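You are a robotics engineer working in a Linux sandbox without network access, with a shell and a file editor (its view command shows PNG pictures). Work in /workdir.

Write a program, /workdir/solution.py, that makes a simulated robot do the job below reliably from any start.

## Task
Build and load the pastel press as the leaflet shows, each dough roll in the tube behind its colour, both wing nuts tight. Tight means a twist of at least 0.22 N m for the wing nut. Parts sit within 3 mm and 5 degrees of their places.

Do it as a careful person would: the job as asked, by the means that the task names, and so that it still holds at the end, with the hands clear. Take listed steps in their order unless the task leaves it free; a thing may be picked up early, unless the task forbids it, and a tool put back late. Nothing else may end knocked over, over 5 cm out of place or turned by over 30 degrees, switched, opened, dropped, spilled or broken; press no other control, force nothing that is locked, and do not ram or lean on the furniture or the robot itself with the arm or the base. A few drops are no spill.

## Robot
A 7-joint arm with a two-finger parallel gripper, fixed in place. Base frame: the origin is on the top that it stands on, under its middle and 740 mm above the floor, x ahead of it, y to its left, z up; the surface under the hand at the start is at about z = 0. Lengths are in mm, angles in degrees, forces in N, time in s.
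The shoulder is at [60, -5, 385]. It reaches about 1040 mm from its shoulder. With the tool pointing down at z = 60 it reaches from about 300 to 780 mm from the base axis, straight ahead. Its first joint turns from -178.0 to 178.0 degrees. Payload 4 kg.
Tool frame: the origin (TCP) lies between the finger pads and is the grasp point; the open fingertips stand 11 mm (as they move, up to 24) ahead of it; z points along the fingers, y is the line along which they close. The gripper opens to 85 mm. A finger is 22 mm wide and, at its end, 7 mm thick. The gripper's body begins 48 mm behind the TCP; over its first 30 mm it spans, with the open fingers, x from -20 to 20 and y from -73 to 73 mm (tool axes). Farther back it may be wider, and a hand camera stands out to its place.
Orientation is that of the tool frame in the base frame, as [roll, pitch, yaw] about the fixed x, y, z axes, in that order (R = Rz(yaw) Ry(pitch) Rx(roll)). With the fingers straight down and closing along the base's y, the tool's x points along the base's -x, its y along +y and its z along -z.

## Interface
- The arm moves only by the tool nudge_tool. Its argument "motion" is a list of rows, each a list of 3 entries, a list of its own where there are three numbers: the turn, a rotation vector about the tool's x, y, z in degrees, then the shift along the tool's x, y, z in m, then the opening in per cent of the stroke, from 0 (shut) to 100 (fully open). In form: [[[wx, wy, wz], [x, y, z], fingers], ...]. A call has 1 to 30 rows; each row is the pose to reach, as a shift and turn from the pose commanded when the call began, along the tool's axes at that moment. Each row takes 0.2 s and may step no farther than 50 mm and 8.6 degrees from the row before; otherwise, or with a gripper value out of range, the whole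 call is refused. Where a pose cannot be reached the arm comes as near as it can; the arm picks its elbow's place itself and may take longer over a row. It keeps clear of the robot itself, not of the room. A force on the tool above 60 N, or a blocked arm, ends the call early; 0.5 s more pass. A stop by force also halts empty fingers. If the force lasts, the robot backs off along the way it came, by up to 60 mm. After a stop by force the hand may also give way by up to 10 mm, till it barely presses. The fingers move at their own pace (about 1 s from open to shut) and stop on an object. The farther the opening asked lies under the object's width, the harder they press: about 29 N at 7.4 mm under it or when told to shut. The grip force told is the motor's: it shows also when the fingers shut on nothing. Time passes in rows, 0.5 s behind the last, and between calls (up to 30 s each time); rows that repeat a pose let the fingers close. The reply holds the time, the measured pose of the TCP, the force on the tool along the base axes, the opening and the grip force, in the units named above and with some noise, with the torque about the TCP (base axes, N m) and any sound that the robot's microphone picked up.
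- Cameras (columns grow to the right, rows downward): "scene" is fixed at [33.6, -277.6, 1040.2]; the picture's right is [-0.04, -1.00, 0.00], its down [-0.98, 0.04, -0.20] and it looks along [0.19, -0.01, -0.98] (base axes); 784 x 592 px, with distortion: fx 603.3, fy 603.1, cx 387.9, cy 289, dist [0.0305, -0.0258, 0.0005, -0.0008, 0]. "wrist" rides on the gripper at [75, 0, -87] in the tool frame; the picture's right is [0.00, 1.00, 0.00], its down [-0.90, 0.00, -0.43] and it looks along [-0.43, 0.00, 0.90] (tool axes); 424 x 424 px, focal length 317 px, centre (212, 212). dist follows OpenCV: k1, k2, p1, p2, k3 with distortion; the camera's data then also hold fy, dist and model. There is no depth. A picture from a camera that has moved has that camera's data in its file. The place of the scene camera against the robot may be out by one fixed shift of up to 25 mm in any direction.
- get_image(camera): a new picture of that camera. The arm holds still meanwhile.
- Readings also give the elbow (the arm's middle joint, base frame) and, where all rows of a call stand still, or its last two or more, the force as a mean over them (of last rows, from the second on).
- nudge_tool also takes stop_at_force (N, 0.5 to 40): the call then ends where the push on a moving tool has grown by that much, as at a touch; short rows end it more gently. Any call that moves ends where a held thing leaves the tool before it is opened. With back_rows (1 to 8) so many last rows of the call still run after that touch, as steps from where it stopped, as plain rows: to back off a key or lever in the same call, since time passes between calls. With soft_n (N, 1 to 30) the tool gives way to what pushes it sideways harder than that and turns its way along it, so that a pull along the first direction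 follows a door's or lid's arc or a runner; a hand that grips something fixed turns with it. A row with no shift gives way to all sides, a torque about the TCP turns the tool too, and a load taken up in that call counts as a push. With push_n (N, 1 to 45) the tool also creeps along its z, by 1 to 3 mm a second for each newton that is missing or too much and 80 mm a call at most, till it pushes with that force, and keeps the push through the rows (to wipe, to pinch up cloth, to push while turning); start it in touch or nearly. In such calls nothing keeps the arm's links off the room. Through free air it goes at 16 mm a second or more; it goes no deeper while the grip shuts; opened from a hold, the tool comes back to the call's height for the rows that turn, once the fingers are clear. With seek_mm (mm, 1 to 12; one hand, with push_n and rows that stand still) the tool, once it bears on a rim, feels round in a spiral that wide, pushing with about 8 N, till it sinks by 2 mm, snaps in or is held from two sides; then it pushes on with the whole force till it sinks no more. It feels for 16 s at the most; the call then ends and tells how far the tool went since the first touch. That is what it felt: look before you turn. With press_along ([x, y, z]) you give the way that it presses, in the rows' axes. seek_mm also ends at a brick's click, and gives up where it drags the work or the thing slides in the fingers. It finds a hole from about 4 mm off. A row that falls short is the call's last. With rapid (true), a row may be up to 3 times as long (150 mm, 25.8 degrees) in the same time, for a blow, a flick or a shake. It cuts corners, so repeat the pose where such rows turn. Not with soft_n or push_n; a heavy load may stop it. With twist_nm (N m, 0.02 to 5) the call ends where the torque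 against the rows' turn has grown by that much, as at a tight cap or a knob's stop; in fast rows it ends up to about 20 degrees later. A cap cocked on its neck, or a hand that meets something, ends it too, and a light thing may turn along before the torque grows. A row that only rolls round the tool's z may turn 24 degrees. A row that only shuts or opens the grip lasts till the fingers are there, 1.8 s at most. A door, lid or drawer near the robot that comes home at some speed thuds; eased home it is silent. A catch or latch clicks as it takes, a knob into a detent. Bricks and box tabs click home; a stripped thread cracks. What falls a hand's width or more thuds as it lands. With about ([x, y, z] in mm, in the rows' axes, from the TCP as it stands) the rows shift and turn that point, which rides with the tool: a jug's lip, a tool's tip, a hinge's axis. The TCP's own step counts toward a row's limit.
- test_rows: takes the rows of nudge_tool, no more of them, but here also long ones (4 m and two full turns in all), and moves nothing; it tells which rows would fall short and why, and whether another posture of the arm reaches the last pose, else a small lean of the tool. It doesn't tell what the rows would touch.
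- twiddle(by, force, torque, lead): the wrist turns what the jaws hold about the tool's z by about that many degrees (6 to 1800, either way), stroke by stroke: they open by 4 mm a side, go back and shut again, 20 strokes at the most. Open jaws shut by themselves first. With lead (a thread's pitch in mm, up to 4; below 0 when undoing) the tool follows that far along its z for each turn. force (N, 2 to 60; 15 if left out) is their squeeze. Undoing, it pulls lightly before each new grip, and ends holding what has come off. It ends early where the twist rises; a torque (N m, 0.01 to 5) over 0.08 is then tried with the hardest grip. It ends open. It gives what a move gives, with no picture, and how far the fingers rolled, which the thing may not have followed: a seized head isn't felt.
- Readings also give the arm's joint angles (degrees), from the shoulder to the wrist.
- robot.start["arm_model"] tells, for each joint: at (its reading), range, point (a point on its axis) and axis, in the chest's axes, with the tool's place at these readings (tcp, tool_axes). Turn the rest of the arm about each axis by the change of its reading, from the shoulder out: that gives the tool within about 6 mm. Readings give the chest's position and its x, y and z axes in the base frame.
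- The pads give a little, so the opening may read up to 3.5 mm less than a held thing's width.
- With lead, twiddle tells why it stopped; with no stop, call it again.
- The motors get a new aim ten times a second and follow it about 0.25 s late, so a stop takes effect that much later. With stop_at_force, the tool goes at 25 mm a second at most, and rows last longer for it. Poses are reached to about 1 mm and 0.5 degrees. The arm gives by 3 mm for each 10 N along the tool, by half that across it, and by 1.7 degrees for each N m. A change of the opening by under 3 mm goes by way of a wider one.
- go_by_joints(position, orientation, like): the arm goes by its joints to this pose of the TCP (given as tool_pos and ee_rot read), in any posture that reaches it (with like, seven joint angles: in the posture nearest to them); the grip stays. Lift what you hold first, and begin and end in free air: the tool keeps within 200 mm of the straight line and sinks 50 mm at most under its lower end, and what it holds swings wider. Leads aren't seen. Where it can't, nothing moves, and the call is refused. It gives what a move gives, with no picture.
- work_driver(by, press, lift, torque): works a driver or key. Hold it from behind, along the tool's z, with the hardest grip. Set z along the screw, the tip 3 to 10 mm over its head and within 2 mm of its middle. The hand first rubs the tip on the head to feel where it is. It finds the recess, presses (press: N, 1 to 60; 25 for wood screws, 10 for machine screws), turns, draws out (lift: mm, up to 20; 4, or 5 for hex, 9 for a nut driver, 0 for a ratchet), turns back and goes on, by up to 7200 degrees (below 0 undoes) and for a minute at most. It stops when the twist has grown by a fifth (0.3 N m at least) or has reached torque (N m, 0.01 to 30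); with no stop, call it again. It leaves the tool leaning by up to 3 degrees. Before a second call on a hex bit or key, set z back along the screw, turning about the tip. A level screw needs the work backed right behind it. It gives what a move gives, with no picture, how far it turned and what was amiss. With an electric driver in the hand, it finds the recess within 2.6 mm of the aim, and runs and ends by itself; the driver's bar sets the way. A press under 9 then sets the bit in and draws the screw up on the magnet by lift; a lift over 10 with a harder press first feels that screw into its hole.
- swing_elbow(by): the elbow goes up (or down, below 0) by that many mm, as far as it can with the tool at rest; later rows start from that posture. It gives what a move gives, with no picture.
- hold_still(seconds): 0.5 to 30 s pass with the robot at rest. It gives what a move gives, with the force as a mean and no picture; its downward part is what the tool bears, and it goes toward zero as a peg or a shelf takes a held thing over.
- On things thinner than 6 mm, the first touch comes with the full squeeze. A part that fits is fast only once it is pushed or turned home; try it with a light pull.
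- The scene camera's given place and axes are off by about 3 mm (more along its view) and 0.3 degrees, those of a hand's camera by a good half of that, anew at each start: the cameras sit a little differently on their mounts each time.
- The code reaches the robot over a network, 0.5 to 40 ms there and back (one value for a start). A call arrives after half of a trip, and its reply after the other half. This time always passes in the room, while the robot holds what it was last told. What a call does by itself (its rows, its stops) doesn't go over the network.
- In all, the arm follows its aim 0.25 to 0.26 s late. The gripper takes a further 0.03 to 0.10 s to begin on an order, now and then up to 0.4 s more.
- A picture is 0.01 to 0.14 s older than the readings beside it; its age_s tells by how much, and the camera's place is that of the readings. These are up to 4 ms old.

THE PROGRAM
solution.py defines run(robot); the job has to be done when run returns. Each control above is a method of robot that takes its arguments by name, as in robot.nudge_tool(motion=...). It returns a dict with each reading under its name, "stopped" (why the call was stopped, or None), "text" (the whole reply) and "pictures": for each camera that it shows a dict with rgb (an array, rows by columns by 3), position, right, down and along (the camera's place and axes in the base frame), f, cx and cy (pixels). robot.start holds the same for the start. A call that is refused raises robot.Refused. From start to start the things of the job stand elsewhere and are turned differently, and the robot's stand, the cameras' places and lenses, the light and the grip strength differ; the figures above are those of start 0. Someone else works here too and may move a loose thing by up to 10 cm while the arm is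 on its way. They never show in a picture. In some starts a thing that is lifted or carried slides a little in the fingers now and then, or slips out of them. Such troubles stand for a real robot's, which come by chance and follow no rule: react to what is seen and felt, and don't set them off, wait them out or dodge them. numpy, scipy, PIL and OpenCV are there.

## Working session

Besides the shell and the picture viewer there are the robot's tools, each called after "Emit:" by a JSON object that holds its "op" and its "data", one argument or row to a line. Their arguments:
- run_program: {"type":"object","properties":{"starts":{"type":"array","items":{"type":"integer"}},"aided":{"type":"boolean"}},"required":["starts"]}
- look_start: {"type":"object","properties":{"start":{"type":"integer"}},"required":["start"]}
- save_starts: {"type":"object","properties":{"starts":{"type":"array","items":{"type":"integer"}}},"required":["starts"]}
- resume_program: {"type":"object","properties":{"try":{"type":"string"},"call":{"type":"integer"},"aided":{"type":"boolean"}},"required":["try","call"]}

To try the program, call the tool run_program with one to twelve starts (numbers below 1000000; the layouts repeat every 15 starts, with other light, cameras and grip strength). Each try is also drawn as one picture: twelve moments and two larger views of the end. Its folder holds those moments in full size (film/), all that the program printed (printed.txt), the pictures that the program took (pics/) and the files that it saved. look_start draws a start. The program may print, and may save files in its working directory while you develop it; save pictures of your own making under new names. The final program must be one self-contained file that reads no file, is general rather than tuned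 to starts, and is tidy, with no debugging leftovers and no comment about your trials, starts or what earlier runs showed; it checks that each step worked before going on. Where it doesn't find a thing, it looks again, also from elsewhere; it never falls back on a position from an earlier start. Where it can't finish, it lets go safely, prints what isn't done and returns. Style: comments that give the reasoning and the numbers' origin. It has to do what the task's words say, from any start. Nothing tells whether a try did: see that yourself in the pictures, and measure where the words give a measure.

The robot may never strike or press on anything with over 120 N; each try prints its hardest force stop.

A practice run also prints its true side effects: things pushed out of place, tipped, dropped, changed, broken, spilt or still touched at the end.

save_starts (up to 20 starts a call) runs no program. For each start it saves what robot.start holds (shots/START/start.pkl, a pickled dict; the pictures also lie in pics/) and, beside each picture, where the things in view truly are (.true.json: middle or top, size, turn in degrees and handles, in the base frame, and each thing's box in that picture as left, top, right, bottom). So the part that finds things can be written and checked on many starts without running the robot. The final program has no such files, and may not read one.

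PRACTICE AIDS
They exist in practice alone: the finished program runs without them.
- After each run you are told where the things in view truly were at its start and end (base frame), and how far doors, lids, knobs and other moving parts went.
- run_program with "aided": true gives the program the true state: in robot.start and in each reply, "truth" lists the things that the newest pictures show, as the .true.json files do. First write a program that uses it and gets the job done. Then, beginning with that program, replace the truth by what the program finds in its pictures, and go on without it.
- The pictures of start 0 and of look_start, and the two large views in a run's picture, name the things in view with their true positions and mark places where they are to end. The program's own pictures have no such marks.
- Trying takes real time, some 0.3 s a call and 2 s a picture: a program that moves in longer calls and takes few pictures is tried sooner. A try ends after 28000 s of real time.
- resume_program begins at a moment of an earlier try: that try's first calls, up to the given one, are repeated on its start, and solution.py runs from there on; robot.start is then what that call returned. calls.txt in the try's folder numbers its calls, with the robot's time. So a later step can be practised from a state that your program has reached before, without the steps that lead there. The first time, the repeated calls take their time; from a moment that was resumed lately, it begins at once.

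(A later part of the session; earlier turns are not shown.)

```bash
cd /workdir && cat src/65_hand* src/70_looking*
```

```text
# ---------------------------------------------------------------------------
# The hand: moving through the room with or without a part.
# ---------------------------------------------------------------------------

class Hand:
    def __init__(self, arm, room):
        self.arm, self.room = arm, room
        self.held = None        # the thing between the fingers
        self.grip = None        # the tool's pose in that thing's frame
        self.face = None        # where the pads bear on it
        self.bumped = False     # whether it has met anything since it was gripped

    def load(self):
        return Load(self.arm.opening, self.held, self.grip)

    def holding(self):
        """Whether the part still keeps the fingers from closing as far as they were asked to."""
        return (self.held is not None and "left the tool" not in (self.arm.stopped or "")
                and self.arm.opening > self.arm.asked + 0.45 * self.face.squeeze)

    def mind_the_part(self):
        if self.held:
            self.held.T = self.arm.T @ inverse(self.grip)
            if not self.holding():
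                raise Trouble(f"the {self.held} slipped out of the fingers")

    def travel(self, T, roughly=False):
        """Goes to a pose in free air, round whatever is known to be in the way."""
        arm = self.arm
        for attempt in range(2 if roughly else 3):
            if attempt or self.drift() > 25:
                self.straighten()
            way = self.room.way(arm.aim, T, self.load(), 32 if self.held else 45)
            if way is None:
                snap('noway', T)  #dev
                raise Trouble("there is no free way")
            arrived = arm.follow(way)
            self.mind_the_part()
            if arrived:
                return
            note('travel short', arm.stopped, arm.joints)  #dev
            if arm.stopped:
                raise Trouble(f"the arm was {arm.stopped}")
        if not roughly:
            raise Trouble("the arm can't get there")

    def drift(self):
        """How far the arm's posture is from the one that the ways are planned with."""
        planned = self.room.kinematics.joints(self.arm.T)
        return 0 if planned is None else (np.abs(planned - self.arm.joints) * (0, 0, 0.55, 0, 0.55, 0, 1)).max()

    def rise(self, level):
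        """Takes the hand and its load up over that level; False if that can't be done."""
        corners = self.room.way_up(self.arm.aim, self.load(), level)
        return corners is not None and all(self.arm.line(T) for T in corners[1:])

    def straighten(self):
        """Takes the planned posture again, high up, since the tool may stray meanwhile."""
        note('straighten', self.arm.joints)  #dev
        arm = self.arm
        if self.rise(SAFE_LEVEL + 50):
            unwound = straight(arm.aim, arm.aim @ turn(Z, 0.4 * arm.joints[6]))
            if abs(arm.joints[6]) > 160 and self.room.clear(unwound, self.load(), 8):
                arm.follow(unwound)
            if self.room.kinematics.slack(arm.aim) > 0:
                try:
                    arm.by_joints(arm.aim)
                except arm.robot.Refused:
                    pass        # the present posture has to do
        self.mind_the_part()

    def feel(self, T, force, step):
        """Goes straight to T, that many mm a row; False if it met something with that force first."""
        arrived = self.arm.line(T, step, stop_at_force=force)
        self.mind_the_part()
        if not arrived and not self.arm.stopped:
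            raise Trouble("the arm can't get there")
        return arrived

    def go(self, T, step=12.0):
        """Goes straight to T, where nothing should be in the way."""
        arrived = self.arm.line(T, step)
        self.mind_the_part()
        if not arrived:
            raise Trouble(f"the arm was {self.arm.stopped}" if self.arm.stopped else "the arm can't get there")

    def let_go(self):
        """Opens the fingers just clear of the part, and draws them back along themselves."""
        self.arm.set_fingers(self.arm.opening + 9)
        self.held = None
        # After a push the arm may end some mm off, which does no harm here.
        if not self.arm.line(self.arm.T @ shift(0, 0, -45), 12) and self.arm.stopped:
            raise Trouble(f"the arm was {self.arm.stopped}")

    def camera(self, T):
        """The hand camera as it would stand with the tool at T."""
        lens, hiding = self.arm.lens, hand_in_view(T, self.arm.opening)
        if self.held:
            hiding += [s.moved(T @ inverse(self.grip)) for s in self.held.model.solids]
        return Camera(T @ MOUNT, lens.focal, lens.centre, lens.size, hiding)

    def picture(self):
        """A picture from the hand camera, in which what the hand holds counts as part of the hand."""
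        view = self.arm.picture()
        if self.held:
            self.held.T = view.tool @ inverse(self.grip)
            view.hand = view.hand + self.held.solids()
        return view

    def see_grip(self, view, lifted=True):
        """Measures how the part lies in the fingers; False if the view doesn't show it there.

        To the camera, a small part that sits lower looks much like one that sits farther back. So
        its place along the pads is taken before it is lifted, and only how far it slid down after.
        A long part may swing by its own weight, a small one only when it is bumped.
        """
        thing, tool = self.held, view.tool
        hand, view.hand = view.hand, hand_in_view(tool, self.arm.opening)
        is_long = thing.model.radius > 40
        # Flat pads let it swing about the line that joins them; one taken askew may turn flat against them.
        askew = 0.2 + abs(angle_between((thing.T @ self.face.frame)[:3, 2], tool[:3, 1]) - 90)
        if lifted:
            spread = (1.5 if is_long else 0.05, 0.2, 0.8, askew, 2 if is_long or self.bumped else 0.1, askew)
            down = unit(tool[2, 1] * tool[:3, 1] - Z)
            slips = [(slide * down, 0) for slide in np.arange(0, 16, 1.5)]
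            if is_long or self.bumped:
                slides = (0, 3, 6, 9) if is_long else (-2, 0, 2)
                slips += [(slide * down, swing) for slide in slides for swing in (-12, -8, -4, 4, 8, 12)]
        else:
            spread = (1.0, 0.3, 0.5 if is_long else 0.05, askew, 0.1, 1 if is_long else 0.1)
            slips = [(x * tool[:3, 0], 0) for x in (0, -1.5, 1.5)]
        pads, options = apply(tool, (0, 0, 16)), []
        hiding = [] if lifted else self.room.rack_top(thing)
        for n, (slide, swing) in enumerate(slips):
            T = moved_about(thing.T, pads, np.r_[slide, swing * tool[:3, 1]])
            T = fit([view], thing.model, T, spread, hiding, (4, 2.5, 1.5, 1.5), tool[:3, :3], pads)
            # Most often nothing has slipped, so anything else has to fit clearly better.
            options.append((support([view], thing.model, T, hiding)[0] - 0.07 * (n > 0), T))
        score, T = max(options, key=lambda option: option[0])
        note('in hand' if lifted else 'gripped', '%.2f %.2f'%(options[0][0], score), np.r_[difference(tool @ shift(0, 0, 16), T @ inverse(thing.T) @ tool @ shift(0, 0, 16))], truly(thing))  #dev
        show('hand', view, [Thing(thing.model, T)])  #dev
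        view.hand = hand
        # The pads hide all but a dozen points of a small part's edges.
        is_there = score > (0.25 if is_long else 0.14)
        if is_there:
            thing.T, self.grip = T, inverse(T) @ tool
        return is_there


# ---------------------------------------------------------------------------
# Looking: where to hold the camera, and keeping track of where the things are.
# ---------------------------------------------------------------------------

# What there is to find, large parts first, since they hide and carry the small ones.
PARTS = ([(model, None) for model in (BASE, BLOCK, BAR, SLAB)] + [(TUBE, None)] * 4
         + [(ROLL, colour) for colour in DOUGH] + [(RAM, None)] * 4 + [(NUT, None)] * 2)
# A part that is there scores 0.5 to 0.9, a chance likeness seldom over 0.4.
PLAIN, SURE, LIKELY, GONE = 0.52, 0.43, 0.28, 0.1
OVERVIEW = 390.0        # from this far a picture spans 520 mm, and a roll is 12 pixels thick
CLOSE = 210.0           # the fingertips are then still 75 mm from what is looked at
LEANS = (0, 12, 24, 36, 48)
# Places in the board's frame: those that cover its surroundings, and those between and beyond them.
SURVEY = ((300, 40), (0, 40), (-300, 40), (-300, -160), (0, -160), (300, -160))
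WIDER = ((500, -200), (500, 100), (150, 110), (-150, 110), (-500, 100), (-500, -200), (-150, -260), (150, -260))


class Scout:
    def __init__(self, hand):
        self.hand, self.arm, self.room = hand, hand.arm, hand.room
        self.finder = Finder(self.room)
        self.reviews = 0
        self.mirages = []       # likenesses of parts that a close look didn't bear out

    def look(self, points, distance, hiding=(), unlike=(), wrist=None, leans=LEANS):
        """A picture of the points, leaning by as nearly the first of the leans as will do, or None.

        It is taken from another side than the views in unlike, and with the last joint near wrist.
        """
        kinematics, target = self.room.kinematics, np.mean(points, 0)
        now, options = self.arm.joints, []
        sides = [unit(view.eye - target) for view in unlike]
        for lean in leans:
            for bearing in range(0, 360, 30) if lean else [0]:
                eye = pose(target) @ turn(Z, bearing) @ turn(Y, lean) @ shift(0, 0, distance)
                alike = sum(max(36 - angle_between(eye[:3, 2], side), 0) for side in sides)
                for roll in range(0, 360, 30):
                    T = eye @ turn(Z, roll) @ turn(X, 180) @ inverse(MOUNT)
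                    slack = kinematics.slack(T)
                    if slack > 4:
                        q = kinematics.joints(T)
                        effort = 0.04 * np.abs(q - now).max() if wrist is None else 0.3 * abs(q[6] - wrist)
                        options.append((abs(lean - leans[0]) + 2 * alike + effort + 0.4 * max(20 - slack, 0), T))
        load, best = self.hand.load(), (np.inf, None)
        if not self.room.way_up(self.arm.aim, load):
            snap('noway', self.arm.aim)  #dev
            raise Trouble("there is no free way")
        for cost, T in sorted(options, key=lambda option: option[0]):
            if cost >= best[0]:
                break
            cost += 80 * (1 - self.hand.camera(T).sees(points, hiding).mean())
            if cost < best[0] and self.room.free([T], load, 15) and self.room.way(self.arm.aim, T, load, 45):
                best = cost, T
        if best[1] is None:
            return None
        self.hand.travel(best[1], roughly=True)
        return self.hand.picture()

    def overview(self, places):
        """Pictures from high over these places; for one that the robot stands on, from beside it."""
        views = []
        for place in places:
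            inward = unit((self.room.board.T[:3, 3] - place) * (1, 1, 0))
            steps = (place + way * inward for way in range(0, 400, 20))
            place = next((p for p in steps if STAND[0].distance(np.r_[p[:2], 85]) > 30), place)
            views.append(self.look(np.array([place]), OVERVIEW))
        return [view for view in views if view]

    def on_board(self, spots):
        return [apply(self.room.board.T, (x, y, 0)) for x, y in spots]

    def find_the_board(self):
        """Sets the board from the scene camera's pictures, moving the arm aside if it hides it."""
        arm = self.arm
        view = View(arm.robot.start["pictures"]["scene"])
        # The wrist may start near its limit, where turning either way would look the same to the plans.
        arm.line(arm.aim @ turn(Z, 0.4 * arm.joints[6]))
        for bearing in (35, -35, 0, None):
            view.remove_cast(colour_cast([view]))
            T = find_board([view])
            if T is not None:
                return self.room.set_board(T)
            if bearing is not None:
                # Higher than anything on the table, and too close in to meet the wall.
                arm.follow(self.room.swing(arm.aim, turn(Z, bearing) @ shift(380, 0, 380) @ turn(X, 180), 40))
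                view = arm.picture("scene")
        raise Trouble("the board isn't to be seen")

    def survey(self):
        """Finds everything, and how the hand camera sits on its mount. Gives views of the press."""
        room = self.room
        self.find_the_board()
        self.arm.cast = 0.0
        views = self.overview(self.on_board(SURVEY))
        if len(views) < 2:
            raise Trouble("the camera can't be brought over the board")
        self.arm.cast = colour_cast(views)
        for view in views:
            view.remove_cast(self.arm.cast)
        T = find_board(views)
        if T is not None:
            room.set_board(T)
        self.take_stock(views, SURE)
        if not room.press:
            views += self.overview(self.on_board(WIDER))
            self.take_stock(views, LIKELY)
        if not room.press:
            raise Trouble("the press base isn't to be found")
        close = self.calibrate(views)
        self.complete(views + close)
        return views + close

    def review(self, near):
        """Looks over the table again, first round that place: what has gone is searched for."""
        room = self.room
        # Each time from other places, 55 mm round the first ones, in case something was hidden.
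        self.reviews += 1
        aside = apply(turn(Z, 137 * self.reviews), 55 * X)
        places = [near * (1, 1, 0)] + [place + aside for place in self.on_board(SURVEY)]
        views = self.overview(places)
        views += self.measure_press()
        for thing in sorted(room.loose(), key=lambda t: -t.model.radius):
            showing = self.finder.facing(views, thing)
            if showing and self.finder.refine(showing, thing) < (SURE if thing.model.radius > 40 else LIKELY):
                note('gone', thing)  #dev
                room.forget(thing)
        self.complete(views, aside)

    def complete(self, views, aside=0):
        """Finds the parts that are missing, looking farther round if need be."""
        self.take_stock(views, SURE)
        if self.missing():
            views = views + self.overview([place + aside for place in self.on_board(WIDER)])
            self.take_stock(views, LIKELY)
        self.room.set_clutter(Clutter(views, self.room))
        for model, colour in self.missing():
            self.search(views, model, colour)
        note('missing', [m.name for m, c in self.missing()], [(str(t), truly(t)) for t in self.room.loose() if wrong(t)])  #dev
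        show('survey', views, self.room.things)  #dev

    def search(self, views, model, colour):
        """Looks closely at what has a lost part's colour: it may have fallen into a hole, or onto the press."""
        for thing in sorted(self.finder.blots(views, model, colour, self.whole_map(), 5), key=self.letdowns)[:2]:
            view = self.look(np.array([thing.middle]), CLOSE + 0.7 * model.radius)
            blot = Thing(model, thing.T)
            if view and self.inspect(thing, [view]) and self.is_new(thing):
                self.room.add(thing)
                return self.room.set_clutter(Clutter(views, self.room))
            self.mirages.append(blot)

    def letdowns(self, thing):
        """How often a close look has been in vain for such a part in that place."""
        return sum(m.model is thing.model and np.linalg.norm(m.middle - thing.middle) < 8 for m in self.mirages)

    def missing(self):
        parts = list(PARTS)
        for thing in self.room.things:
            if (thing.model, thing.colour) in parts:
                parts.remove((thing.model, thing.colour))
        return parts

    def whole_map(self):
        return Map(self.room.board.T, (-720, 720), (-420, 280), 3)

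    def take_stock(self, views, least):
        """Adds the missing parts that the views show with at least that score."""
        missing = self.missing()
        for model, colour in dict.fromkeys(missing):
            wanted = missing.count((model, colour))
            for score, thing in self.finder.candidates(views, model, colour, self.whole_map(), wanted + 3):
                if wanted and score - 0.2 * self.letdowns(thing) > least and self.is_new(thing):
                    note('found', thing, round(score, 2), desc(thing.T))  #dev
                    self.room.add(thing)
                    wanted -= 1

    def is_new(self, thing):
        """Whether the thing's place isn't taken by something known."""
        core = apply(thing.T, thing.model.middle + 0.5 * (thing.model.surface[::5] - thing.model.middle))
        solids = STAND + self.room.solids(self.room.board, self.room.rack)
        return np.mean(np.min([solid.distance(core) for solid in solids], 0) < 0) < 0.2

    def around_press(self, wrists):
        """Views of the press from different sides, with the last joint near these angles."""
        base, views = self.room.press[0], []
        points = apply(base.T, [(x, y, z) for x in STUDS for y, z in ((-55, 10), (55, 10), (0, STUD_TOP))])
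        for wrist in wrists:
            view = self.look(points, 300, STAND, views, wrist)
            views += [view] if view else []
        return views

    def calibrate(self, survey):
        """Fits the camera's mount to the large parts, seen with the hand turned well apart."""
        room = self.room
        views = self.around_press((-100, 0, 100))
        base, large = room.press[0], [t for t in room.press + room.loose() if t.model.radius > 40]
        for _ in range(2):
            spreads = [self.finder.rested(thing)[1] for thing in large] + [(3, 3, 0.01, 0.01, 0.01, 1)] * 2
            base.T = fit_tall(survey + views, BASE, base.T, spreads[0], self.finder.others(base))[0]
            self.arm.correction = calibrate(survey + views, large + [room.board, room.rack], spreads)
            note('mount', *difference(np.eye(4), self.arm.correction), 'base', desc(base.T))  #dev
        for thing in room.things:
            if thing.model.radius < 40:
                self.finder.refine(self.finder.facing(survey + views, thing), thing)
        return views

    def look_at(self, thing, unlike=(), leans=LEANS):
        points = apply(thing.T, thing.model.surface)
        points = points[points[:, 2] > points[:, 2].max() - 8]
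        view = self.look(points[::len(points) // 40 + 1], CLOSE + 0.7 * thing.model.radius,
                         self.finder.others(thing), unlike, leans=leans)
        if view is None:
            raise Trouble(f"the camera can't be brought to the {thing}")
        return view

    def confirm(self, thing):
        """Measures the thing in close views from two sides; it is forgotten if they don't show it."""
        views, score = [], 1.0
        while len(views) < 2 and score > GONE:
            views.append(self.look_at(thing, views))
            score = self.finder.refine(views, thing, (9, 6, 4, 2, 1.5, 1.5))
            note('confirm', thing, score, truly(thing))  #dev
        if score <= GONE or (score < PLAIN and not self.inspect(thing, views)):
            show('unconfirmed', views, [thing])  #dev
            self.doubt(thing)
            raise Trouble(f"the {thing} isn't where it was")

    def inspect(self, thing, views):
        """Measures a thing that may lie any way, from three sides in all; False if it isn't there."""
        while len(views) < 3:
            views = views + [self.look_at(thing, views)]
        score = self.finder.refine_freely(views, thing)
        note('inspect', thing, score, thing.is_propped, thing.middle, thing.T[:3, 2], truly(thing))  #dev
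        show('inspect', views, [thing])  #dev
        return score > (SURE + LIKELY) / 2

    def doubt(self, thing):
        """Forgets a thing that may have been a chance likeness, and with it the ground it seemed to hide."""
        self.mirages.append(thing)
        self.room.forget(thing)
        self.room.clutter.doubt(thing)

    def see_press(self, view):
        """Follows the press as it creeps on the table; False if the view doesn't show it there."""
        room, group = self.room, Group(self.room.press)
        others = STAND + room.solids(room.board, room.rack, self.hand.held, *room.press)
        # One view tells its height and tilt far less well than they are known.
        T = fit([view], group, room.press[0].T, (1, 1, 0.01, 0.01, 0.01, 0.7), others, (6, 4, 2, 1.5, 1.5))
        score = support([view], group, T, others)[0]
        note('press', round(score, 2), np.r_[difference(room.press[0].T, T)][[0, 1, 5]], truly(room.press[0]))  #dev
        if score > 0.45:
            room.move_press(T)
        return score > 0.45

    def fit_press(self, views, T):
        """The base's best pose near T in the views and its support, with its parts riding on it."""
        room, base = self.room, self.room.press[0]
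        riders = [s.moved(T @ inverse(base.T)) for t in room.press[1:] for s in t.solids()]
        others = STAND + riders + room.solids(room.board, room.rack, self.hand.held, *room.press)
        return fit_tall(views, BASE, T, (4, 4, 2, 2, 2, 4), others)

    def measure_press(self):
        """Takes the press's pose anew from three sides, after finding it if need be. Gives the views."""
        room, base = self.room, self.room.press[0]
        for places in ((), SURVEY, WIDER, None):
            views = self.around_press((None, None, None))
            T, score = self.fit_press(views, base.T) if len(views) > 1 else (base.T, 0)
            note('measure press', round(score, 2), desc(T), np.r_[difference(base.T, T)])  #dev
            if score > 0.55:
                room.move_press(T)
                return views
            if places is not None:
                views += self.overview(self.on_board(places))
                things, room.things = room.things, [t for t in room.things if t not in room.press]
                seeds = self.finder.seeds(views, BASE, None, self.whole_map(), 2)
                poses = [T for seed in seeds for T in self.finder.leanings(BASE, seed)]
                room.things = things
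                fits = [self.fit_press(views, T) for T in poses] + [(base.T, 0.45)]
                room.move_press(max(fits, key=lambda entry: entry[1])[0])
        raise Trouble("the press isn't to be found")

    def read_chips(self, views):
        """The colours of the chips in front of the bores: each of the four dough colours is on one."""
        base, votes = self.room.press[0], np.zeros((len(BORES), len(DOUGH)))
        for view, (i, x) in product(views, enumerate(BORES)):
            points = apply(base.T, [(x + u, CHIP_Y + v, PLATE_TOP + 1) for u in (-8, 0, 8) for v in (-3, 0, 3)])
            pixels = view.project(points[view.sees(points, self.finder.others(None))])
            votes[i] += [view.sample(pixels, view.likeness((colour,))).sum() for colour in DOUGH]
        bores, colours = optimize.linear_sum_assignment(votes, maximize=True)
        note('chips', [DOUGH[k] for k in colours], votes[bores, colours], votes.sum(1))  #dev
        # Three chips that are read beyond doubt leave no choice for the fourth.
        if np.sort(votes[bores, colours])[1] < 4:
            raise Trouble("the colour chips can't be read")
        return [DOUGH[k] for k in colours]

    def shows_roll(self, roll):
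        """Whether the roll's top is seen 17 mm down its tube."""
        # From straight above, an empty tube's floor passes for white; aslant, its brass wall for yellow.
        leans, colour = ((17, 21), "pale") if roll.colour == "white" else ((0, 6, 12, 17, 21), roll.colour)
        view = self.look_at(roll, leans=leans)
        self.see_press(view)
        top = apply(roll.T, np.vstack([circle(0, 0, ROLL.size[2], r)[0] for r in (2, 3.5, 5)]))
        mouth = apply(inverse(roll.T), top + (view.eye - top) * (TUBE_TOP - ROLL_TOP) / (view.eye - top)[:, 2:])
        pixels = view.project(top[np.hypot(mouth[:, 0], mouth[:, 1]) < 6])
        score = view.sample(pixels, view.likeness((colour,))).sum() / (len(pixels) + 1)
        note('check', roll, score, len(pixels), np.median(view.sample(pixels, view.tone), 0))  #dev
        show('check', view, [])  #dev
        return score > 0.3

    def shows_seated(self, part, sides):
        """Whether views from that many sides show the part in its place in the press. It is measured."""
        views, seat = [], part.T
        for _ in range(sides):
            # Straight from above, a tube shows only a glaring rim.
            views.append(self.look_at(part, views, (24, 12, 36, 48) if part.model.is_round else LEANS))
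            self.see_press(views[-1])
        spread = (1, 1, 0.1, 0.05, 0.05, 1) if sides == 1 else (1, 1, 1.5, 1.5, 1.5, 1)
        part.T = fit(views, part.model, seat, spread, self.finder.others(part))
        score, (move, rotation) = self.finder.score(views, part), difference(seat, part.T)
        note('check', part, score, np.r_[move, rotation], truly(part))  #dev
        show('check', views, [part])  #dev
        part.T = seat @ flat_pose(*move[:2], 0, rotation[2])
        return score > 0.35 and np.hypot(*move[:2]) < 3 and abs(move[2]) < 1.6 and np.hypot(*rotation[:2]) < 2.5
```

```bash
cd /workdir && cat src/75_gripping*
```

```text
# ---------------------------------------------------------------------------
# Gripping: which grip lets the hand take a part here and leave it there.
# ---------------------------------------------------------------------------

HOVER = 65.0            # this far back from a grip, the part is in the middle of the picture
LIFT = 28.0             # takes any part clear of the rack, or of what it leans on
# Costs of grips count about one for each degree that the hand leans at both ends of the way.
EASY = 60.0
DETOUR = 25.0           # setting a part down on the way to change the grip


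class Face:
    """Where the pads bear on a part: either side of it along y, on a patch of its x and z.

    The fingers stay over floor, to clear the table and the part's seat, and off a range of z in
    which the part is wider. They are asked to close by squeeze more than the width. The patch may
    lie off the part's middle by any of the offsets. A face across the part has a frame of its own.
    """

    def __init__(self, width, half, z, floor, squeeze=8.0, offsets=(0,), wider=None, frame=np.eye(4)):
        self.width, self.floor, self.squeeze, self.offsets, self.frame = width, floor, squeeze, offsets, frame
        self.middle = np.array([0, 0, np.mean(z)])
        self.patch = self.points(half, (z[0] + 0.5, z[1] - 0.5))
        self.shunned = self.points(PAD_HALF - 2, wider) if wider else np.zeros((0, 3))

    @staticmethod
    def points(half, z):
        return np.stack(np.meshgrid(np.linspace(-half, half, 7), [0], np.linspace(*z, 12)), -1).reshape(-1, 3)

    def grip(self, tilt, floors):
        """The tool's pose, leaning by tilt, that has most of the patch on the pads, and that share."""
        tip, axes = fingertip(self.width), turn(Y, 180 - tilt)[:3, :3]
        spots = np.array([(x, 0, tip - depth) for depth in range(2, 15) for x in range(-8, 9, 2)])
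        origins = self.middle - spots @ axes.T
        patch, shunned = ((np.abs(p[..., 0]) < PAD_HALF + 0.5) & (p[..., 2] < tip)
                          for p in ((points - origins[:, None]) @ axes for points in (self.patch, self.shunned)))
        shares = patch.mean(1) * ~shunned.any(1)
        corners = origins[:, None] + np.array([(-PAD_HALF, 0, tip), (PAD_HALF, 0, tip)]) @ axes.T
        for up, level in floors:
            shares *= (apply(self.frame, corners) @ up).min(1) >= level
        best = np.argmax(shares - 0.004 * np.abs(spots[:, 0]) + 0.002 * spots[:, 2])
        return self.frame @ pose(origins[best], axes), shares[best]


def ends(model, squeeze=8.0):
    """The face by which a lying round part is taken from end to end."""
    length = model.size[2]
    return Face(length, 5, (-5, 5), 0, squeeze, frame=shift(0, 0, length / 2) @ turn(X, 90))


# A part goes into the press held by its first face. The others only get it out of a corner.
FACES = {
    SLAB: [Face(50, 11, (5, 16), 5.5, offsets=range(-60, 61, 15))],
    BLOCK: [Face(44, 11, (4, 22), 4, offsets=range(-72, 73, 18))],
    BAR: [Face(30, 11, (3, 16), 3, offsets=range(-72, 73, 18))],
    TUBE: [Face(22, 2, (36, 55), 28), ends(TUBE)],
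    ROLL: [Face(15, 2, (20, 38), 18, squeeze=4.5), ends(ROLL, 4.5)],    # about 12 N, so as not to dent it
    RAM: [Face(22, 2, (26, 40), 20), Face(15, 2, (3, 21), 3, wider=(23.5, 42)), ends(RAM)],
    NUT: [Face(22, 2, (1, NUT_HEIGHT), 2.5), Face(5, 4, (14, 23), 13.5, squeeze=5, offsets=(-20, 20)),
          Face(47, 2, (8, 22), 4, frame=turn(Z, 90))],
}


def twins(model, T):
    """Poses in which a part fills the same space; a lying one keeps its y level."""
    if not model.is_round:
        return [T, T @ turn(Z, 180)]
    if abs(T[2, 2]) > 0.9:
        return [T @ turn(Z, spin) for spin in range(0, 360, 15)]
    T = T @ turn(Z, heading(-T[2, :2]))
    return [T] if model is RAM else [T, T @ shift(0, 0, model.size[2]) @ turn(X, 180)]


class Seat:
    """Where a part is to go: at an offset from a holder, into which it slides for the last entry mm.

    It is let go drop mm short of there. A seat in the press has the part that belongs in it, and
    may have a hidden part as its floor.
    """

    def __init__(self, holder, offset, model=None, entry=0.0, drop=0.0, colour=None, floor=None):
        self.holder, self.offset, self.entry, self.drop, self.floor = holder, offset, entry, drop, floor
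        self.part = model and Thing(model, self.T, colour)

    @property
    def T(self):
        return self.holder.T @ self.offset

    def raised(self, height):
        """The motion that takes the part from its seat to that height over it."""
        return pose(self.holder.T[:3, 2] * height)


class Grip:
    """A way to take a part: the part's pose, the tool's pose in it, and how far to open for it."""

    def __init__(self, face, T, G, opening):
        self.face, self.T, self.G, self.opening = face, T, G, opening


class Planner:
    def __init__(self, arm, room):
        self.arm, self.room = arm, room
        self.memory = {}        # of costs, while nothing in the room changes
        self.failed = []        # poses of the tool at which a grip came to nothing

    def remembered(self, cost, thing, face, tool, G, *more):
        key = cost, thing, tool.round(3).tobytes(), G.round(3).tobytes()
        if key not in self.memory:
            self.memory[key] = cost(thing, face, tool, G, *more)
        return self.memory[key]

    def strain(self, T):
        """A cost for leaning, for a slanting view, and for joints near their limits."""
        lean = angle_between(T[:3, 2], -Z)
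        slack = self.room.kinematics.slack(T) if lean < 62 else 0
        if slack <= 0:
            return np.inf
        return 0.6 * lean + 0.2 * angle_between(T[:3, :3] @ MOUNT[:3, 2], -Z) + 0.6 * max(20 - slack, 0)

    def crowding(self, tool, load, *but):
        """A cost for things close beside the hand; what is just under the fingers doesn't count."""
        return 3 * max(9 - self.room.gap(shift(0, 0, 7) @ tool, load, *but), 0)

    def pick_cost(self, thing, face, tool, G):
        """The cost of gripping with the tool there, and the opening to come with."""
        room, carried = self.room, Load(face.width, thing, G)
        lifted = [shift(0, 0, height) @ tool for height in (0, LIFT / 2, LIFT)]
        if room.free(lifted, Load(face.width), 0.8, thing):
            approach = [tool @ shift(0, 0, -back) for back in (0, 10, 24, 42, HOVER)]
            for play, cost in ((7.0, 0), (3.5, 8)):
                load = Load(face.width + 2 * play)
                if room.free(approach, load, 1.5) and room.way_up(approach[-1], load) and room.way_up(lifted[-1], carried):
                    cost += 25 * sum(np.abs(np.r_[difference(tool, T)]).max() < 5 for T in self.failed)
                    return cost + self.crowding(tool, load, thing), face.width + 2 * play
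        return np.inf, None

    def place_cost(self, thing, face, tool, G, seat):
        """The cost of leaving the thing in its seat with the tool there."""
        room, opened = self.room, Load(face.width + 9)
        descent = [seat.raised(height) @ tool for height in np.linspace(seat.drop, seat.entry + LIFT, 6)]
        retreat = [descent[0] @ shift(0, 0, -back) for back in (0, 10, 24, 45)]
        if (room.free(descent, Load(face.width), 0.8, thing) and room.free(retreat, opened, 0.8, thing)
                and room.way_up(descent[-1], Load(face.width, thing, G)) and room.way_up(retreat[-1], opened)):
            return self.crowding(descent[0], opened, thing)
        return np.inf

    def best_place(self, thing, face, G, seat, limit=np.inf):
        """The best twin of the seated pose for that grip, as (cost, turn from the seat), if under the limit."""
        best = limit, None
        # A leaning hand feels its way into a seat less well than an upright one.
        options = [(1.5 * self.strain(seat.raised(seat.drop) @ T @ G), T) for T in twins(thing.model, seat.T)]
        for cost, T in sorted(options, key=lambda option: option[0]):
            if cost >= best[0]:
                break
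            cost += self.remembered(self.place_cost, thing, face, T @ G, G, seat)
            if cost < best[0]:
                best = cost, inverse(seat.T) @ T
        return best

    def grips(self, model, face, stances, rough):
        """Grips that keep the fingers off the ground in these poses of the part, with their costs."""
        floors = []
        for T in stances:
            up = twins(model, T)[0][2, :3]
            floor = min(face.floor, 3.5) if rough and model.radius > 40 else face.floor
            floors.append((Z, floor) if up[2] > 0.9 else (up, (model.surface @ up).min() + 2))
        tilts = (0, 10, 20, 30, 38, 45, 52, 65, 80, 90, 105, 120, 130, 140, 150, 180) if model.is_round else range(-48, 49, 8)
        # Just to be moved, a flat part may be taken with the pads a little askew on its sides.
        rolls = (0, -6, 6, -10, 10) if rough and model.radius > 40 else (0,)
        for tilt in tilts:
            known = []
            # On uneven ground the fingers have to stay higher.
            for more in (0, 2.5, 5):
                G, share = face.grip(tilt, [(up, level + more) for up, level in floors])
                if share < 0.4 or any(np.allclose(G, other) for other in known):
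                    continue
                known.append(G)
                for offset, roll, flip in product(face.offsets, rolls[:1 if more else None],
                                                  (0, 180) if model.is_round and tilt % 180 else (0,)):
                    askew = shift(offset, 0, 3.5 + face.width / 2 * np.sin(np.radians(abs(roll)))) @ turn(X, roll)
                    H = askew @ shift(0, 0, -3.5) @ G @ turn(Z, flip)
                    blind = not rough and not self.shows_slip(model, H)
                    yield 25 * (1 - share) + more + 0.35 * abs(offset) + 5 * abs(roll) + 30 * blind, H

    def shows_slip(self, model, G):
        """Whether the camera sees an end or a hole of the part in that grip, which tell how far it slid."""
        camera = Camera(G @ MOUNT, self.arm.lens.focal, self.arm.lens.centre, self.arm.lens.size)
        points = model.points[(np.abs(model.tangents[:, 0]) < 0.7) & (model.points[:, 2] > model.size[2] - 1)]
        # The fingers and the palm hide what lies beyond the grip.
        ahead = apply(inverse(G), points)[:, 0] > -PAD_HALF
        return model.radius < 40 or (ahead & camera.inside(camera.project(points), 15)).sum() >= 8

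    def plan(self, thing, seat, limit=np.inf):
        """The best grip to take the thing to the seat with, as (cost, grip), if under the limit."""
        model, rough = thing.model, seat.holder is self.room.board
        best, poses, goals = (limit, None), twins(model, thing.T), twins(model, seat.raised(seat.drop) @ seat.T)
        options = []
        for rank, face in enumerate(FACES[model][:None if rough else 1]):
            for cost, G in self.grips(model, face, (thing.T, seat.T), rough):
                cost += 20 * (rank > 1)     # the last resort
                # A nut is turned about the tool's own axis.
                if cost < limit and (rough or model is not NUT or G[2, 2] < -0.9999):
                    least = 1.5 * min(self.strain(T @ G) for T in goals)
                    if cost + least < limit:
                        picks = sorted(((self.strain(T @ G), T) for T in poses), key=lambda pick: pick[0])
                        options.append((cost + least + picks[0][0], cost, least, face, G, picks))
        for bound, cost, least, face, G, picks in sorted(options, key=lambda option: option[0]):
            if bound >= best[0]:
                break
            placing = None
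            for strain, T in picks:
                if cost + strain + (placing or least) >= best[0]:
                    break
                picking, opening = self.remembered(self.pick_cost, thing, face, T @ G, G)
                if opening:
                    placing = placing or self.best_place(thing, face, G, seat)[0]
                    total = cost + strain + picking + placing
                    total += 0.01 * np.abs(self.room.kinematics.joints(T @ G) - self.arm.joints).max()
                    if total < best[0]:
                        best = total, Grip(face, T, G, opening)
        return best

    def spots(self, thing, rest, period, shunned=None):
        """Roomy seats on the bare table or board, well away from the shunned thing, the handiest first."""
        room, model = self.room, thing.model
        places = Map(room.board.T, (-520, 521), (-280, 121), 20).places.reshape(-1, 3)
        if shunned:
            away = np.linalg.norm((places - shunned.middle)[:, :2], axis=1)
            places = places[away > shunned.model.radius + model.radius + 70]
        solids = room.fixed[:len(STAND)] + room.fixed[-1:] + room.solids(thing, room.board)
        free = np.min([s.distance(places * (1, 1, 0) + z * Z) for s in solids for z in (14, 80)], 0)
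        # The arm is at its ease 450 mm from its shoulder.
        out = np.linalg.norm((places - room.kinematics.shoulder)[:, :2], axis=1)
        costs = np.abs(out - 450) + 0.15 * np.linalg.norm(places - thing.middle, axis=1) - 2 * np.minimum(free, model.radius + 70)
        taken = []
        for place in places[np.argsort(costs)[:300]]:
            if len(taken) < 5 and all(np.linalg.norm(place - other) > 70 for other in taken):
                seats = []
                for yaw in range(0, period or 1, 30):
                    T = flat_pose(*place[:2], 0, heading(place) + yaw) @ rest
                    points = apply(T, model.surface)
                    rim = np.vstack([points + apply(turn(Z, a), 12 * X) for a in range(0, 360, 90)])
                    levels = room.levels(rim, thing)
                    points += levels.max() * Z
                    if (np.ptp(levels) < 0.5 and levels.max() < BOARD_TOP + 2 and room.clutter.is_bare(rim).all()
                            and min(s.distance(points).min() for s in solids) > 25):
                        seats.append(Seat(room.board, inverse(room.board.T) @ shift(0, 0, levels.mean()) @ T))
                taken += [place] * bool(seats)
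                yield from seats

    def onward(self, thing, stop, seat, limit):
        """The cost of going on from a stop to the seat; a part that lies there may be stood up first."""
        here, thing.T = thing.T, stop.T
        cost = self.plan(thing, seat, limit)[0]
        if abs(stop.T[2, 2]) < 0.9:
            cost = min(cost, self.detour(thing, seat, STANCES[thing.model][0], cost)[0])
        thing.T = here
        return cost

    def detour(self, thing, seat, stance, limit):
        """The best stop on the table in that stance, as (cost, grip, stop), if under the limit."""
        best = limit, None, None
        for n, stop in enumerate(self.spots(thing, *stance)):
            if best[0] < DETOUR + EASY and best[1] or best[0] < np.inf and n >= 6:
                break
            # Setting a part down on the table asks for no precision, so that leg counts less.
            first, grip = self.plan(thing, stop, (best[0] - DETOUR) / 0.3)
            if grip:
                first = DETOUR + 0.3 * first
                cost = first + self.onward(thing, stop, seat, best[0] - first)
                if cost < best[0] - 1:
                    best = cost, grip, stop
        return best

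    def choose(self, thing, seat):
        """(cost, grip, where to): the seat, or a stop on the table where the grip can be changed."""
        self.memory = {}
        best = *self.plan(thing, seat), seat
        # The wrist turns a part over by a quarter at a time, so a ram on its head is laid down first.
        for stance in STANCES[thing.model]:
            if best[0] > EASY and stance[0][2, 2] > -0.9 and (best[2] is seat):
                best = min(best, self.detour(thing, seat, stance, best[0]), key=lambda option: option[0])
        return best

    def aside(self, thing, hindered):
        """(grip, stop) for taking a thing out of the way of another, or (None, None)."""
        self.memory, best = {}, (np.inf, None, None)
        for stance in STANCES[thing.model]:
            # It is left upright if that can be done, and never on its head.
            if stance[0][2, 2] > -0.9 and not best[1]:
                for stop in islice(self.spots(thing, *stance, hindered), 12):
                    cost, grip = self.plan(thing, stop, best[0] - 5)
                    if grip:
                        best = cost, grip, stop
        return best[1:]

    def neighbour(self, thing, seat):
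        """(part, grip, stop) for clearing away a part that leaves the hand no room at the thing, or None."""
        room, points = self.room, apply(thing.T, thing.model.surface)
        gaps = {t: min(s.distance(points).min() for s in t.solids()) for t in room.loose() if t is not thing}
        near = sorted((t for t in gaps if gaps[t] < 60), key=gaps.get)
        things, room.things = room.things, [t for t in room.things if t not in near]
        would_help = near and self.choose(thing, seat)[1]
        room.things = things
        moves = ((t, *self.aside(t, thing)) for t in near if would_help)
        return next((move for move in moves if move[1]), None)
```

```bash
cd /workdir && cat src/80_handling* src/82_sliding*
```

```text
# ---------------------------------------------------------------------------
# Handling: taking a part up, and leaving it on the table or in the press.
# ---------------------------------------------------------------------------

# Where a part is aimed at each attempt, in mm from its seat: a hole takes it from about 1.3 mm off.
# The first number is along the camera's view, where the measures are least sure.
ATTEMPTS = ((0, 0), (0, 0), (1.2, 0), (-1.2, 0), (0, 1.2), (0, -1.2))
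SEATED = 2.2            # by touch a part's height is known this well; the lowest rim is 4 mm high


def apart(A, B):
    """How far two poses differ at most, in mm or degrees."""
    return np.abs(np.r_[difference(A, B)]).max()


class Handler:
    def __init__(self, scout, planner):
        self.scout, self.planner, self.finder = scout, planner, scout.finder
        self.hand, self.arm, self.room = scout.hand, scout.arm, scout.room

    def pick(self, thing, grip):
        """Takes the thing up. False if a last look shows it elsewhere, so that the grip has to be chosen anew."""
        arm, hand, face = self.arm, self.hand, grip.face
        thing.T = grip.T
        hover = grip.T @ grip.G @ shift(0, 0, -HOVER)
        arm.set_fingers(grip.opening)
        hand.travel(hover)
        view = hand.picture()
        score = self.finder.refine([view], thing, (7, 5, 3, 2, 1.5, 1.5))
        note('hover', thing, score, np.r_[difference(grip.T, thing.T)], truly(thing))  #dev
        show('hover', view, [thing])  #dev
        if score < SURE:
            thing.T = grip.T
            self.scout.confirm(thing)
        tool = thing.T @ grip.G
        if apart(tool, grip.T @ grip.G) > 2.5:
            return False
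        if score < SURE:
            hand.travel(hover)
        self.planner.failed.append(tool)        # till it has worked
        hand.go(tool @ shift(0, 0, -45))
        if not (hand.feel(tool @ shift(0, 0, -4), 5, 5) and hand.feel(tool, 5, 2)):
            raise Trouble(f"the hand met something on its way to the {thing}")
        # Closing centres the part between the pads and turns it flat against them; other misses stay.
        (x, _, z), (_, tilt, _) = difference(tool, arm.T)
        arm.set_fingers(face.width - face.squeeze)
        note('closed', arm.opening, arm.force, np.r_[difference(tool, arm.T)])  #dev
        hand.held, hand.grip, hand.face = thing, grip.G @ shift(x, 0, z) @ turn(Y, tilt), face
        hand.bumped = False
        is_gripped = hand.holding() and arm.opening < face.width + 3
        # Taken by another than its first face, a part is all but hidden, and it is only going to be set down.
        if not (is_gripped and (hand.see_grip(hand.picture(), lifted=False) or face is not FACES[thing.model][0])):
            hand.let_go()
            raise Trouble(f"the fingers didn't close right on the {thing}")
        # The heaviest part weighs 8 N.
        if not hand.feel(shift(0, 0, LIFT) @ arm.aim, 25, 5):
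            hand.let_go()
            raise Trouble(f"the {thing} is caught on something")
        note('lifted', arm.opening, arm.force, arm.torque)  #dev
        self.planner.failed.pop()
        return True

    def set_down(self, stop, twin):
        """Leaves the held part at a stop on the table, by touch."""
        hand, thing = self.hand, self.hand.held
        hand.travel(stop.raised(LIFT) @ stop.T @ twin @ hand.grip)
        hand.see_grip(hand.picture())
        home = stop.T @ twin @ hand.grip
        if hand.feel(stop.raised(8) @ home, 2.5, 3):
            hand.feel(stop.raised(-6) @ home, 2.5, 1)
        note('set down', np.r_[difference(home, self.arm.T)], self.arm.force)  #dev
        thing.T, thing.is_propped = stop.T @ twin, False
        hand.let_go()

    def move(self, thing, grip, stop):
        """Takes a thing to a stop on the table, unless a last look shows it elsewhere."""
        twin = self.planner.best_place(thing, grip.face, grip.G, stop)[1]
        if self.pick(thing, grip):
            self.set_down(stop, twin)

    def put_aside(self):
        """Sets the held part down wherever and however that is easiest."""
        hand, thing = self.hand, self.hand.held
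        self.planner.memory, best = {}, (np.inf, None, None)
        for stance in STANCES[thing.model]:
            for stop in islice(self.planner.spots(thing, *stance), 12):
                stop.drop = 4       # in case it has slid up between the fingers
                cost, twin = self.planner.best_place(thing, hand.face, hand.grip, stop, best[0])
                if twin is not None:
                    best = cost, stop, twin
        if best[1] is None:
            raise Trouble(f"there is no place to set the {thing} down")
        self.set_down(*best[1:])

    def vantage(self, over):
        """The pose near that one from which the camera sees most of the press past the held part."""
        hand, base = self.hand, self.room.press[0]
        ahead, aside = unit(over[:3, 0] * (1, 1, 0)), unit(over[:3, 1] * (1, 1, 0))
        steps = [(x, y) for x in (0, 30) for y in (-55, 55)] if hand.held.model.radius > 40 else []
        load, best = hand.load(), (-1, over)
        for T in [over] + [pose(x * ahead + y * aside + 15 * Z) @ over for x, y in steps]:
            if self.room.free([T], load, 10):
                camera = hand.camera(T)
                points = apply(base.T, BASE.contour(apply(inverse(base.T), camera.eye))[0])
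                best = max(best, (camera.sees(points, self.room.solids(hand.held)).sum(), T), key=lambda entry: entry[0])
        return best[1]

    def aim(self, seat, twin):
        """Measures the held part and its seat in one picture, so that the camera's errors cancel."""
        hand, holder, thing = self.hand, seat.holder, self.hand.held
        before = hand.grip
        for is_last in (False, True):
            hand.travel(self.vantage(seat.raised(seat.entry + LIFT) @ seat.T @ twin @ hand.grip))
            view = hand.picture()
            if not hand.see_grip(view):
                raise Trouble(f"the {thing} doesn't lie right in the fingers")
            if self.scout.see_press(view) or is_last:
                break
            self.scout.measure_press()
        if holder.model is not BASE:
            # The block has half a millimetre of play on the studs, and a tube as much in the block.
            T = fit([view], holder.model, holder.T, (0.8, 0.8, 0.05, 0.03, 0.03, 0.3),
                    self.room.solids(holder, thing), (3, 2, 1.5, 1.5))
            note('holder', np.r_[difference(holder.T, T)])  #dev
            holder.T = T
        show('aim', view, self.room.press)  #dev
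        tool = seat.T @ twin @ hand.grip
        if apart(before, hand.grip) > 3 and self.planner.place_cost(thing, hand.face, tool, hand.grip, seat) == np.inf:
            raise Trouble(f"the {thing} has turned in the fingers")

    def height(self, seat, home):
        """How far the held part is over its seat, if it is seated with the tool at home."""
        return (self.arm.T - home)[:3, 3] @ seat.holder.T[:3, 2]

    def descend(self, seat, home, stages):
        """Goes down by stages (height, force, mm a row); False if the part met something."""
        return all(self.hand.feel(seat.raised(height) @ home, force, step)
                   for height, force, step in stages if height < self.height(seat, home) - 0.5)

    def lower(self, seat, home):
        """Lets the held part down into its seat by touch and leaves it there; False if it is stopped short."""
        arm, thing, up = self.arm, self.hand.held, seat.holder.T[:3, 2]
        # Slowly past the rim, faster along the way in, and slowly to the floor.
        stages = [(seat.entry + 3, 4, 3), (seat.entry - 4, 3, 0.6), (max(seat.drop, 4), 5, 3), (seat.drop or -6, 4, 1)]
        self.hand.go(seat.raised(seat.entry + 15) @ home)
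        untouched = self.descend(seat, home, stages)
        # A roll is too soft to be rubbed round a rim.
        if not untouched and self.height(seat, home) > seat.drop + SEATED and thing.model is not ROLL:
            note('blocked', self.height(seat, home), arm.force)  #dev
            arm.yield_to([(0 * Z, 0 * Z)] * 3, push_n=8, seek_mm=3, press_along=list(-up @ arm.T[:3, :3]))
            self.hand.mind_the_part()
            height = self.height(seat, home)
            note('seek', height, arm.stopped, np.r_[difference(seat.raised(height) @ home, arm.T)])  #dev
            if SEATED < height < seat.entry - 2:
                home = pose(arm.T[:3, 3] - height * up, home[:3, :3])
                untouched = self.descend(seat, home, stages)
        note('down', self.height(seat, home), untouched, arm.force, np.r_[difference(home, arm.T)][:2])  #dev
        if self.height(seat, home) < seat.drop + SEATED and (seat.drop or not untouched):
            self.room.forget(thing)
            self.hand.let_go()
            return True
        self.hand.go(seat.raised(seat.entry + LIFT - self.height(seat, home)) @ arm.aim, 6)
        if untouched:
            self.room.forget(seat.floor)
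            raise Trouble(f"there is nothing under the {thing}")
        return False

    def insert(self, seat, twin, enter):
        """Brings the held part into its seat by the motion enter, measuring anew after each miss."""
        hand, thing = self.hand, self.hand.held
        for attempt, (x, y) in enumerate(ATTEMPTS):
            if attempt == 2:
                self.scout.measure_press()
            self.aim(seat, twin)
            home = seat.T @ twin @ hand.grip
            if enter(seat, pose(apply(turn(Z, heading(home[:3, 1]) + 90), (x, y, 0))) @ home):
                return
            hand.bumped = True
        raise Trouble(f"the {thing} doesn't go in")


# ---------------------------------------------------------------------------
# The press base: where the arm can't work upright over it, it is slid by a stud.
# ---------------------------------------------------------------------------

ROOMY, CRAMPED = 10.0, 2.0      # the slack that is aimed for, and the least that will do
STUD_OPENING = 28.0


class Slider:
    def __init__(self, handler):
        self.handler, self.scout = handler, handler.scout
        self.hand, self.arm, self.room = handler.hand, handler.arm, handler.room

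    def slacks(self, T):
        """The arm's slack with the tool upright over the tubes and studs of a base at T."""
        kinematics = self.room.kinematics
        places = [(x, 0, TUBE_TOP) for x in BORES] + [(x, 0, STUD_TOP) for x in STUDS]
        tools = [T @ pose(place) @ turn(Y, 180) for place in places]
        return np.array([kinematics.slack(kinematics.centred(tool)) for tool in tools])

    @staticmethod
    def dragged(T, stud, move):
        """The base's pose after that stud has been moved: the other end trails behind."""
        near, far = apply(T, stud * X), apply(T, -stud * X)
        return moved_about(T, near, np.r_[move, 0, 0, heading(near + move - far) - heading(near - far)])

    def drags(self):
        """The moves of a stud that help, as (stud, move, the loose parts in their way), the best first."""
        room, base = self.room, self.room.press[0]
        foot, options = BASE.surface[BASE.surface[:, 2] < SLAB_TOP], []
        shortfall = np.maximum(ROOMY - self.slacks(base.T), 0).mean()
        for stud, way, length in product(STUDS, range(0, 360, 20), range(10, 51, 10)):
            move = apply(turn(Z, way), length * X)
            cost = np.maximum(ROOMY - self.slacks(self.dragged(base.T, stud, move)), 0).mean() + 0.06 * length
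            if cost < shortfall:
                options.append((cost, stud, move))
        solids = STAND + room.fixed[-1:] + room.rack.solids()
        # It slides up and down the board's edge if it lies across that already, but can't climb it.
        if room.levels(apply(base.T, foot), *room.press).max() < 1:
            solids += room.board.solids()

        def meets(swept, solids):
            return any(s.distance(swept).min() < min(s.distance(apply(base.T, foot)).min() - 0.5, 10) for s in solids)

        for _, stud, move in sorted(options, key=lambda option: option[0]):
            swept = np.vstack([apply(self.dragged(base.T, stud, share * move), foot) for share in (0.25, 0.5, 0.75, 1)])
            if not meets(swept, solids):
                yield stud, move, [thing for thing in room.loose() if meets(swept, thing.solids())]

    def stud_grip(self, stud, move):
        """The tool's pose for dragging that stud, or None. A low grip tips the base least."""
        room, load, options = self.room, Load(STUD_OPENING), []
        for z, lean, bearing in product((75, 90, 105, 125), range(-40, 41, 10), range(0, 360, 20)):
            tool = room.press[0].T @ flat_pose(stud, 0, z, bearing) @ turn(Y, 180 + lean)
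            slack = min(room.kinematics.slack(T) for T in (tool, pose(move) @ tool))
            if slack > 0:
                options.append((z + abs(lean) + 2 * max(20 - slack, 0), tool))
        for _, tool in sorted(options, key=lambda option: option[0]):
            approach = [tool @ shift(0, 0, -back) for back in (0, 12, 28, 45, HOVER)]
            onward = straight(tool, pose(move) @ tool) + [pose(move) @ T for T in approach]
            if room.free(approach, load, 4) and room.free(onward, load, 6, *room.press) and room.way_up(approach[-1], load):
                return tool
        return None

    def drag(self, stud, move, tool):
        arm, hand, room = self.arm, self.hand, self.room
        G = inverse(room.press[0].T) @ tool
        arm.set_fingers(STUD_OPENING)
        hand.travel(tool @ shift(0, 0, -HOVER))
        self.scout.see_press(hand.picture())
        if not hand.feel(room.press[0].T @ G, 5, 4):
            raise Trouble("the hand met something on its way to a stud")
        arm.set_fingers(0)
        start, width = arm.T, arm.opening
        if width > 6:
            arm.line(pose(move) @ arm.aim, 3, stop_at_force=30)
            room.move_press(self.dragged(room.press[0].T, stud, (arm.T - start)[:3, 3] * (1, 1, 0)))
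        note('dragged', stud, move, width, arm.opening, (arm.T - start)[:3, 3], arm.force, arm.torque, arm.stopped)  #dev
        arm.set_fingers(STUD_OPENING)
        hand.go(arm.T @ shift(0, 0, -HOVER))
        self.scout.measure_press()

    def improve(self):
        """Makes a drag that sweeps nothing away, or else clears a part out of the way of one."""
        drags, base = list(self.drags()), self.room.press[0]
        for stud, move, _ in [drag for drag in drags if not drag[2]][:12]:
            tool = self.stud_grip(stud, move)
            if tool is not None:
                self.drag(stud, move, tool)
                return True
        for thing in dict.fromkeys(thing for drag in drags[:12] for thing in drag[2]):
            grip, stop = self.handler.planner.aside(thing, base)
            note('cramped, so clearing', thing, bool(grip))  #dev
            if grip:
                self.handler.move(thing, grip, stop)
                return True
        return False

    def make_room(self):
        """Slides the press no farther than is needed, if at all. If it can't be, the hand has to lean."""
        for _ in range(6):
            if self.slacks(self.room.press[0].T).min() > CRAMPED or not self.improve():
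                return
```

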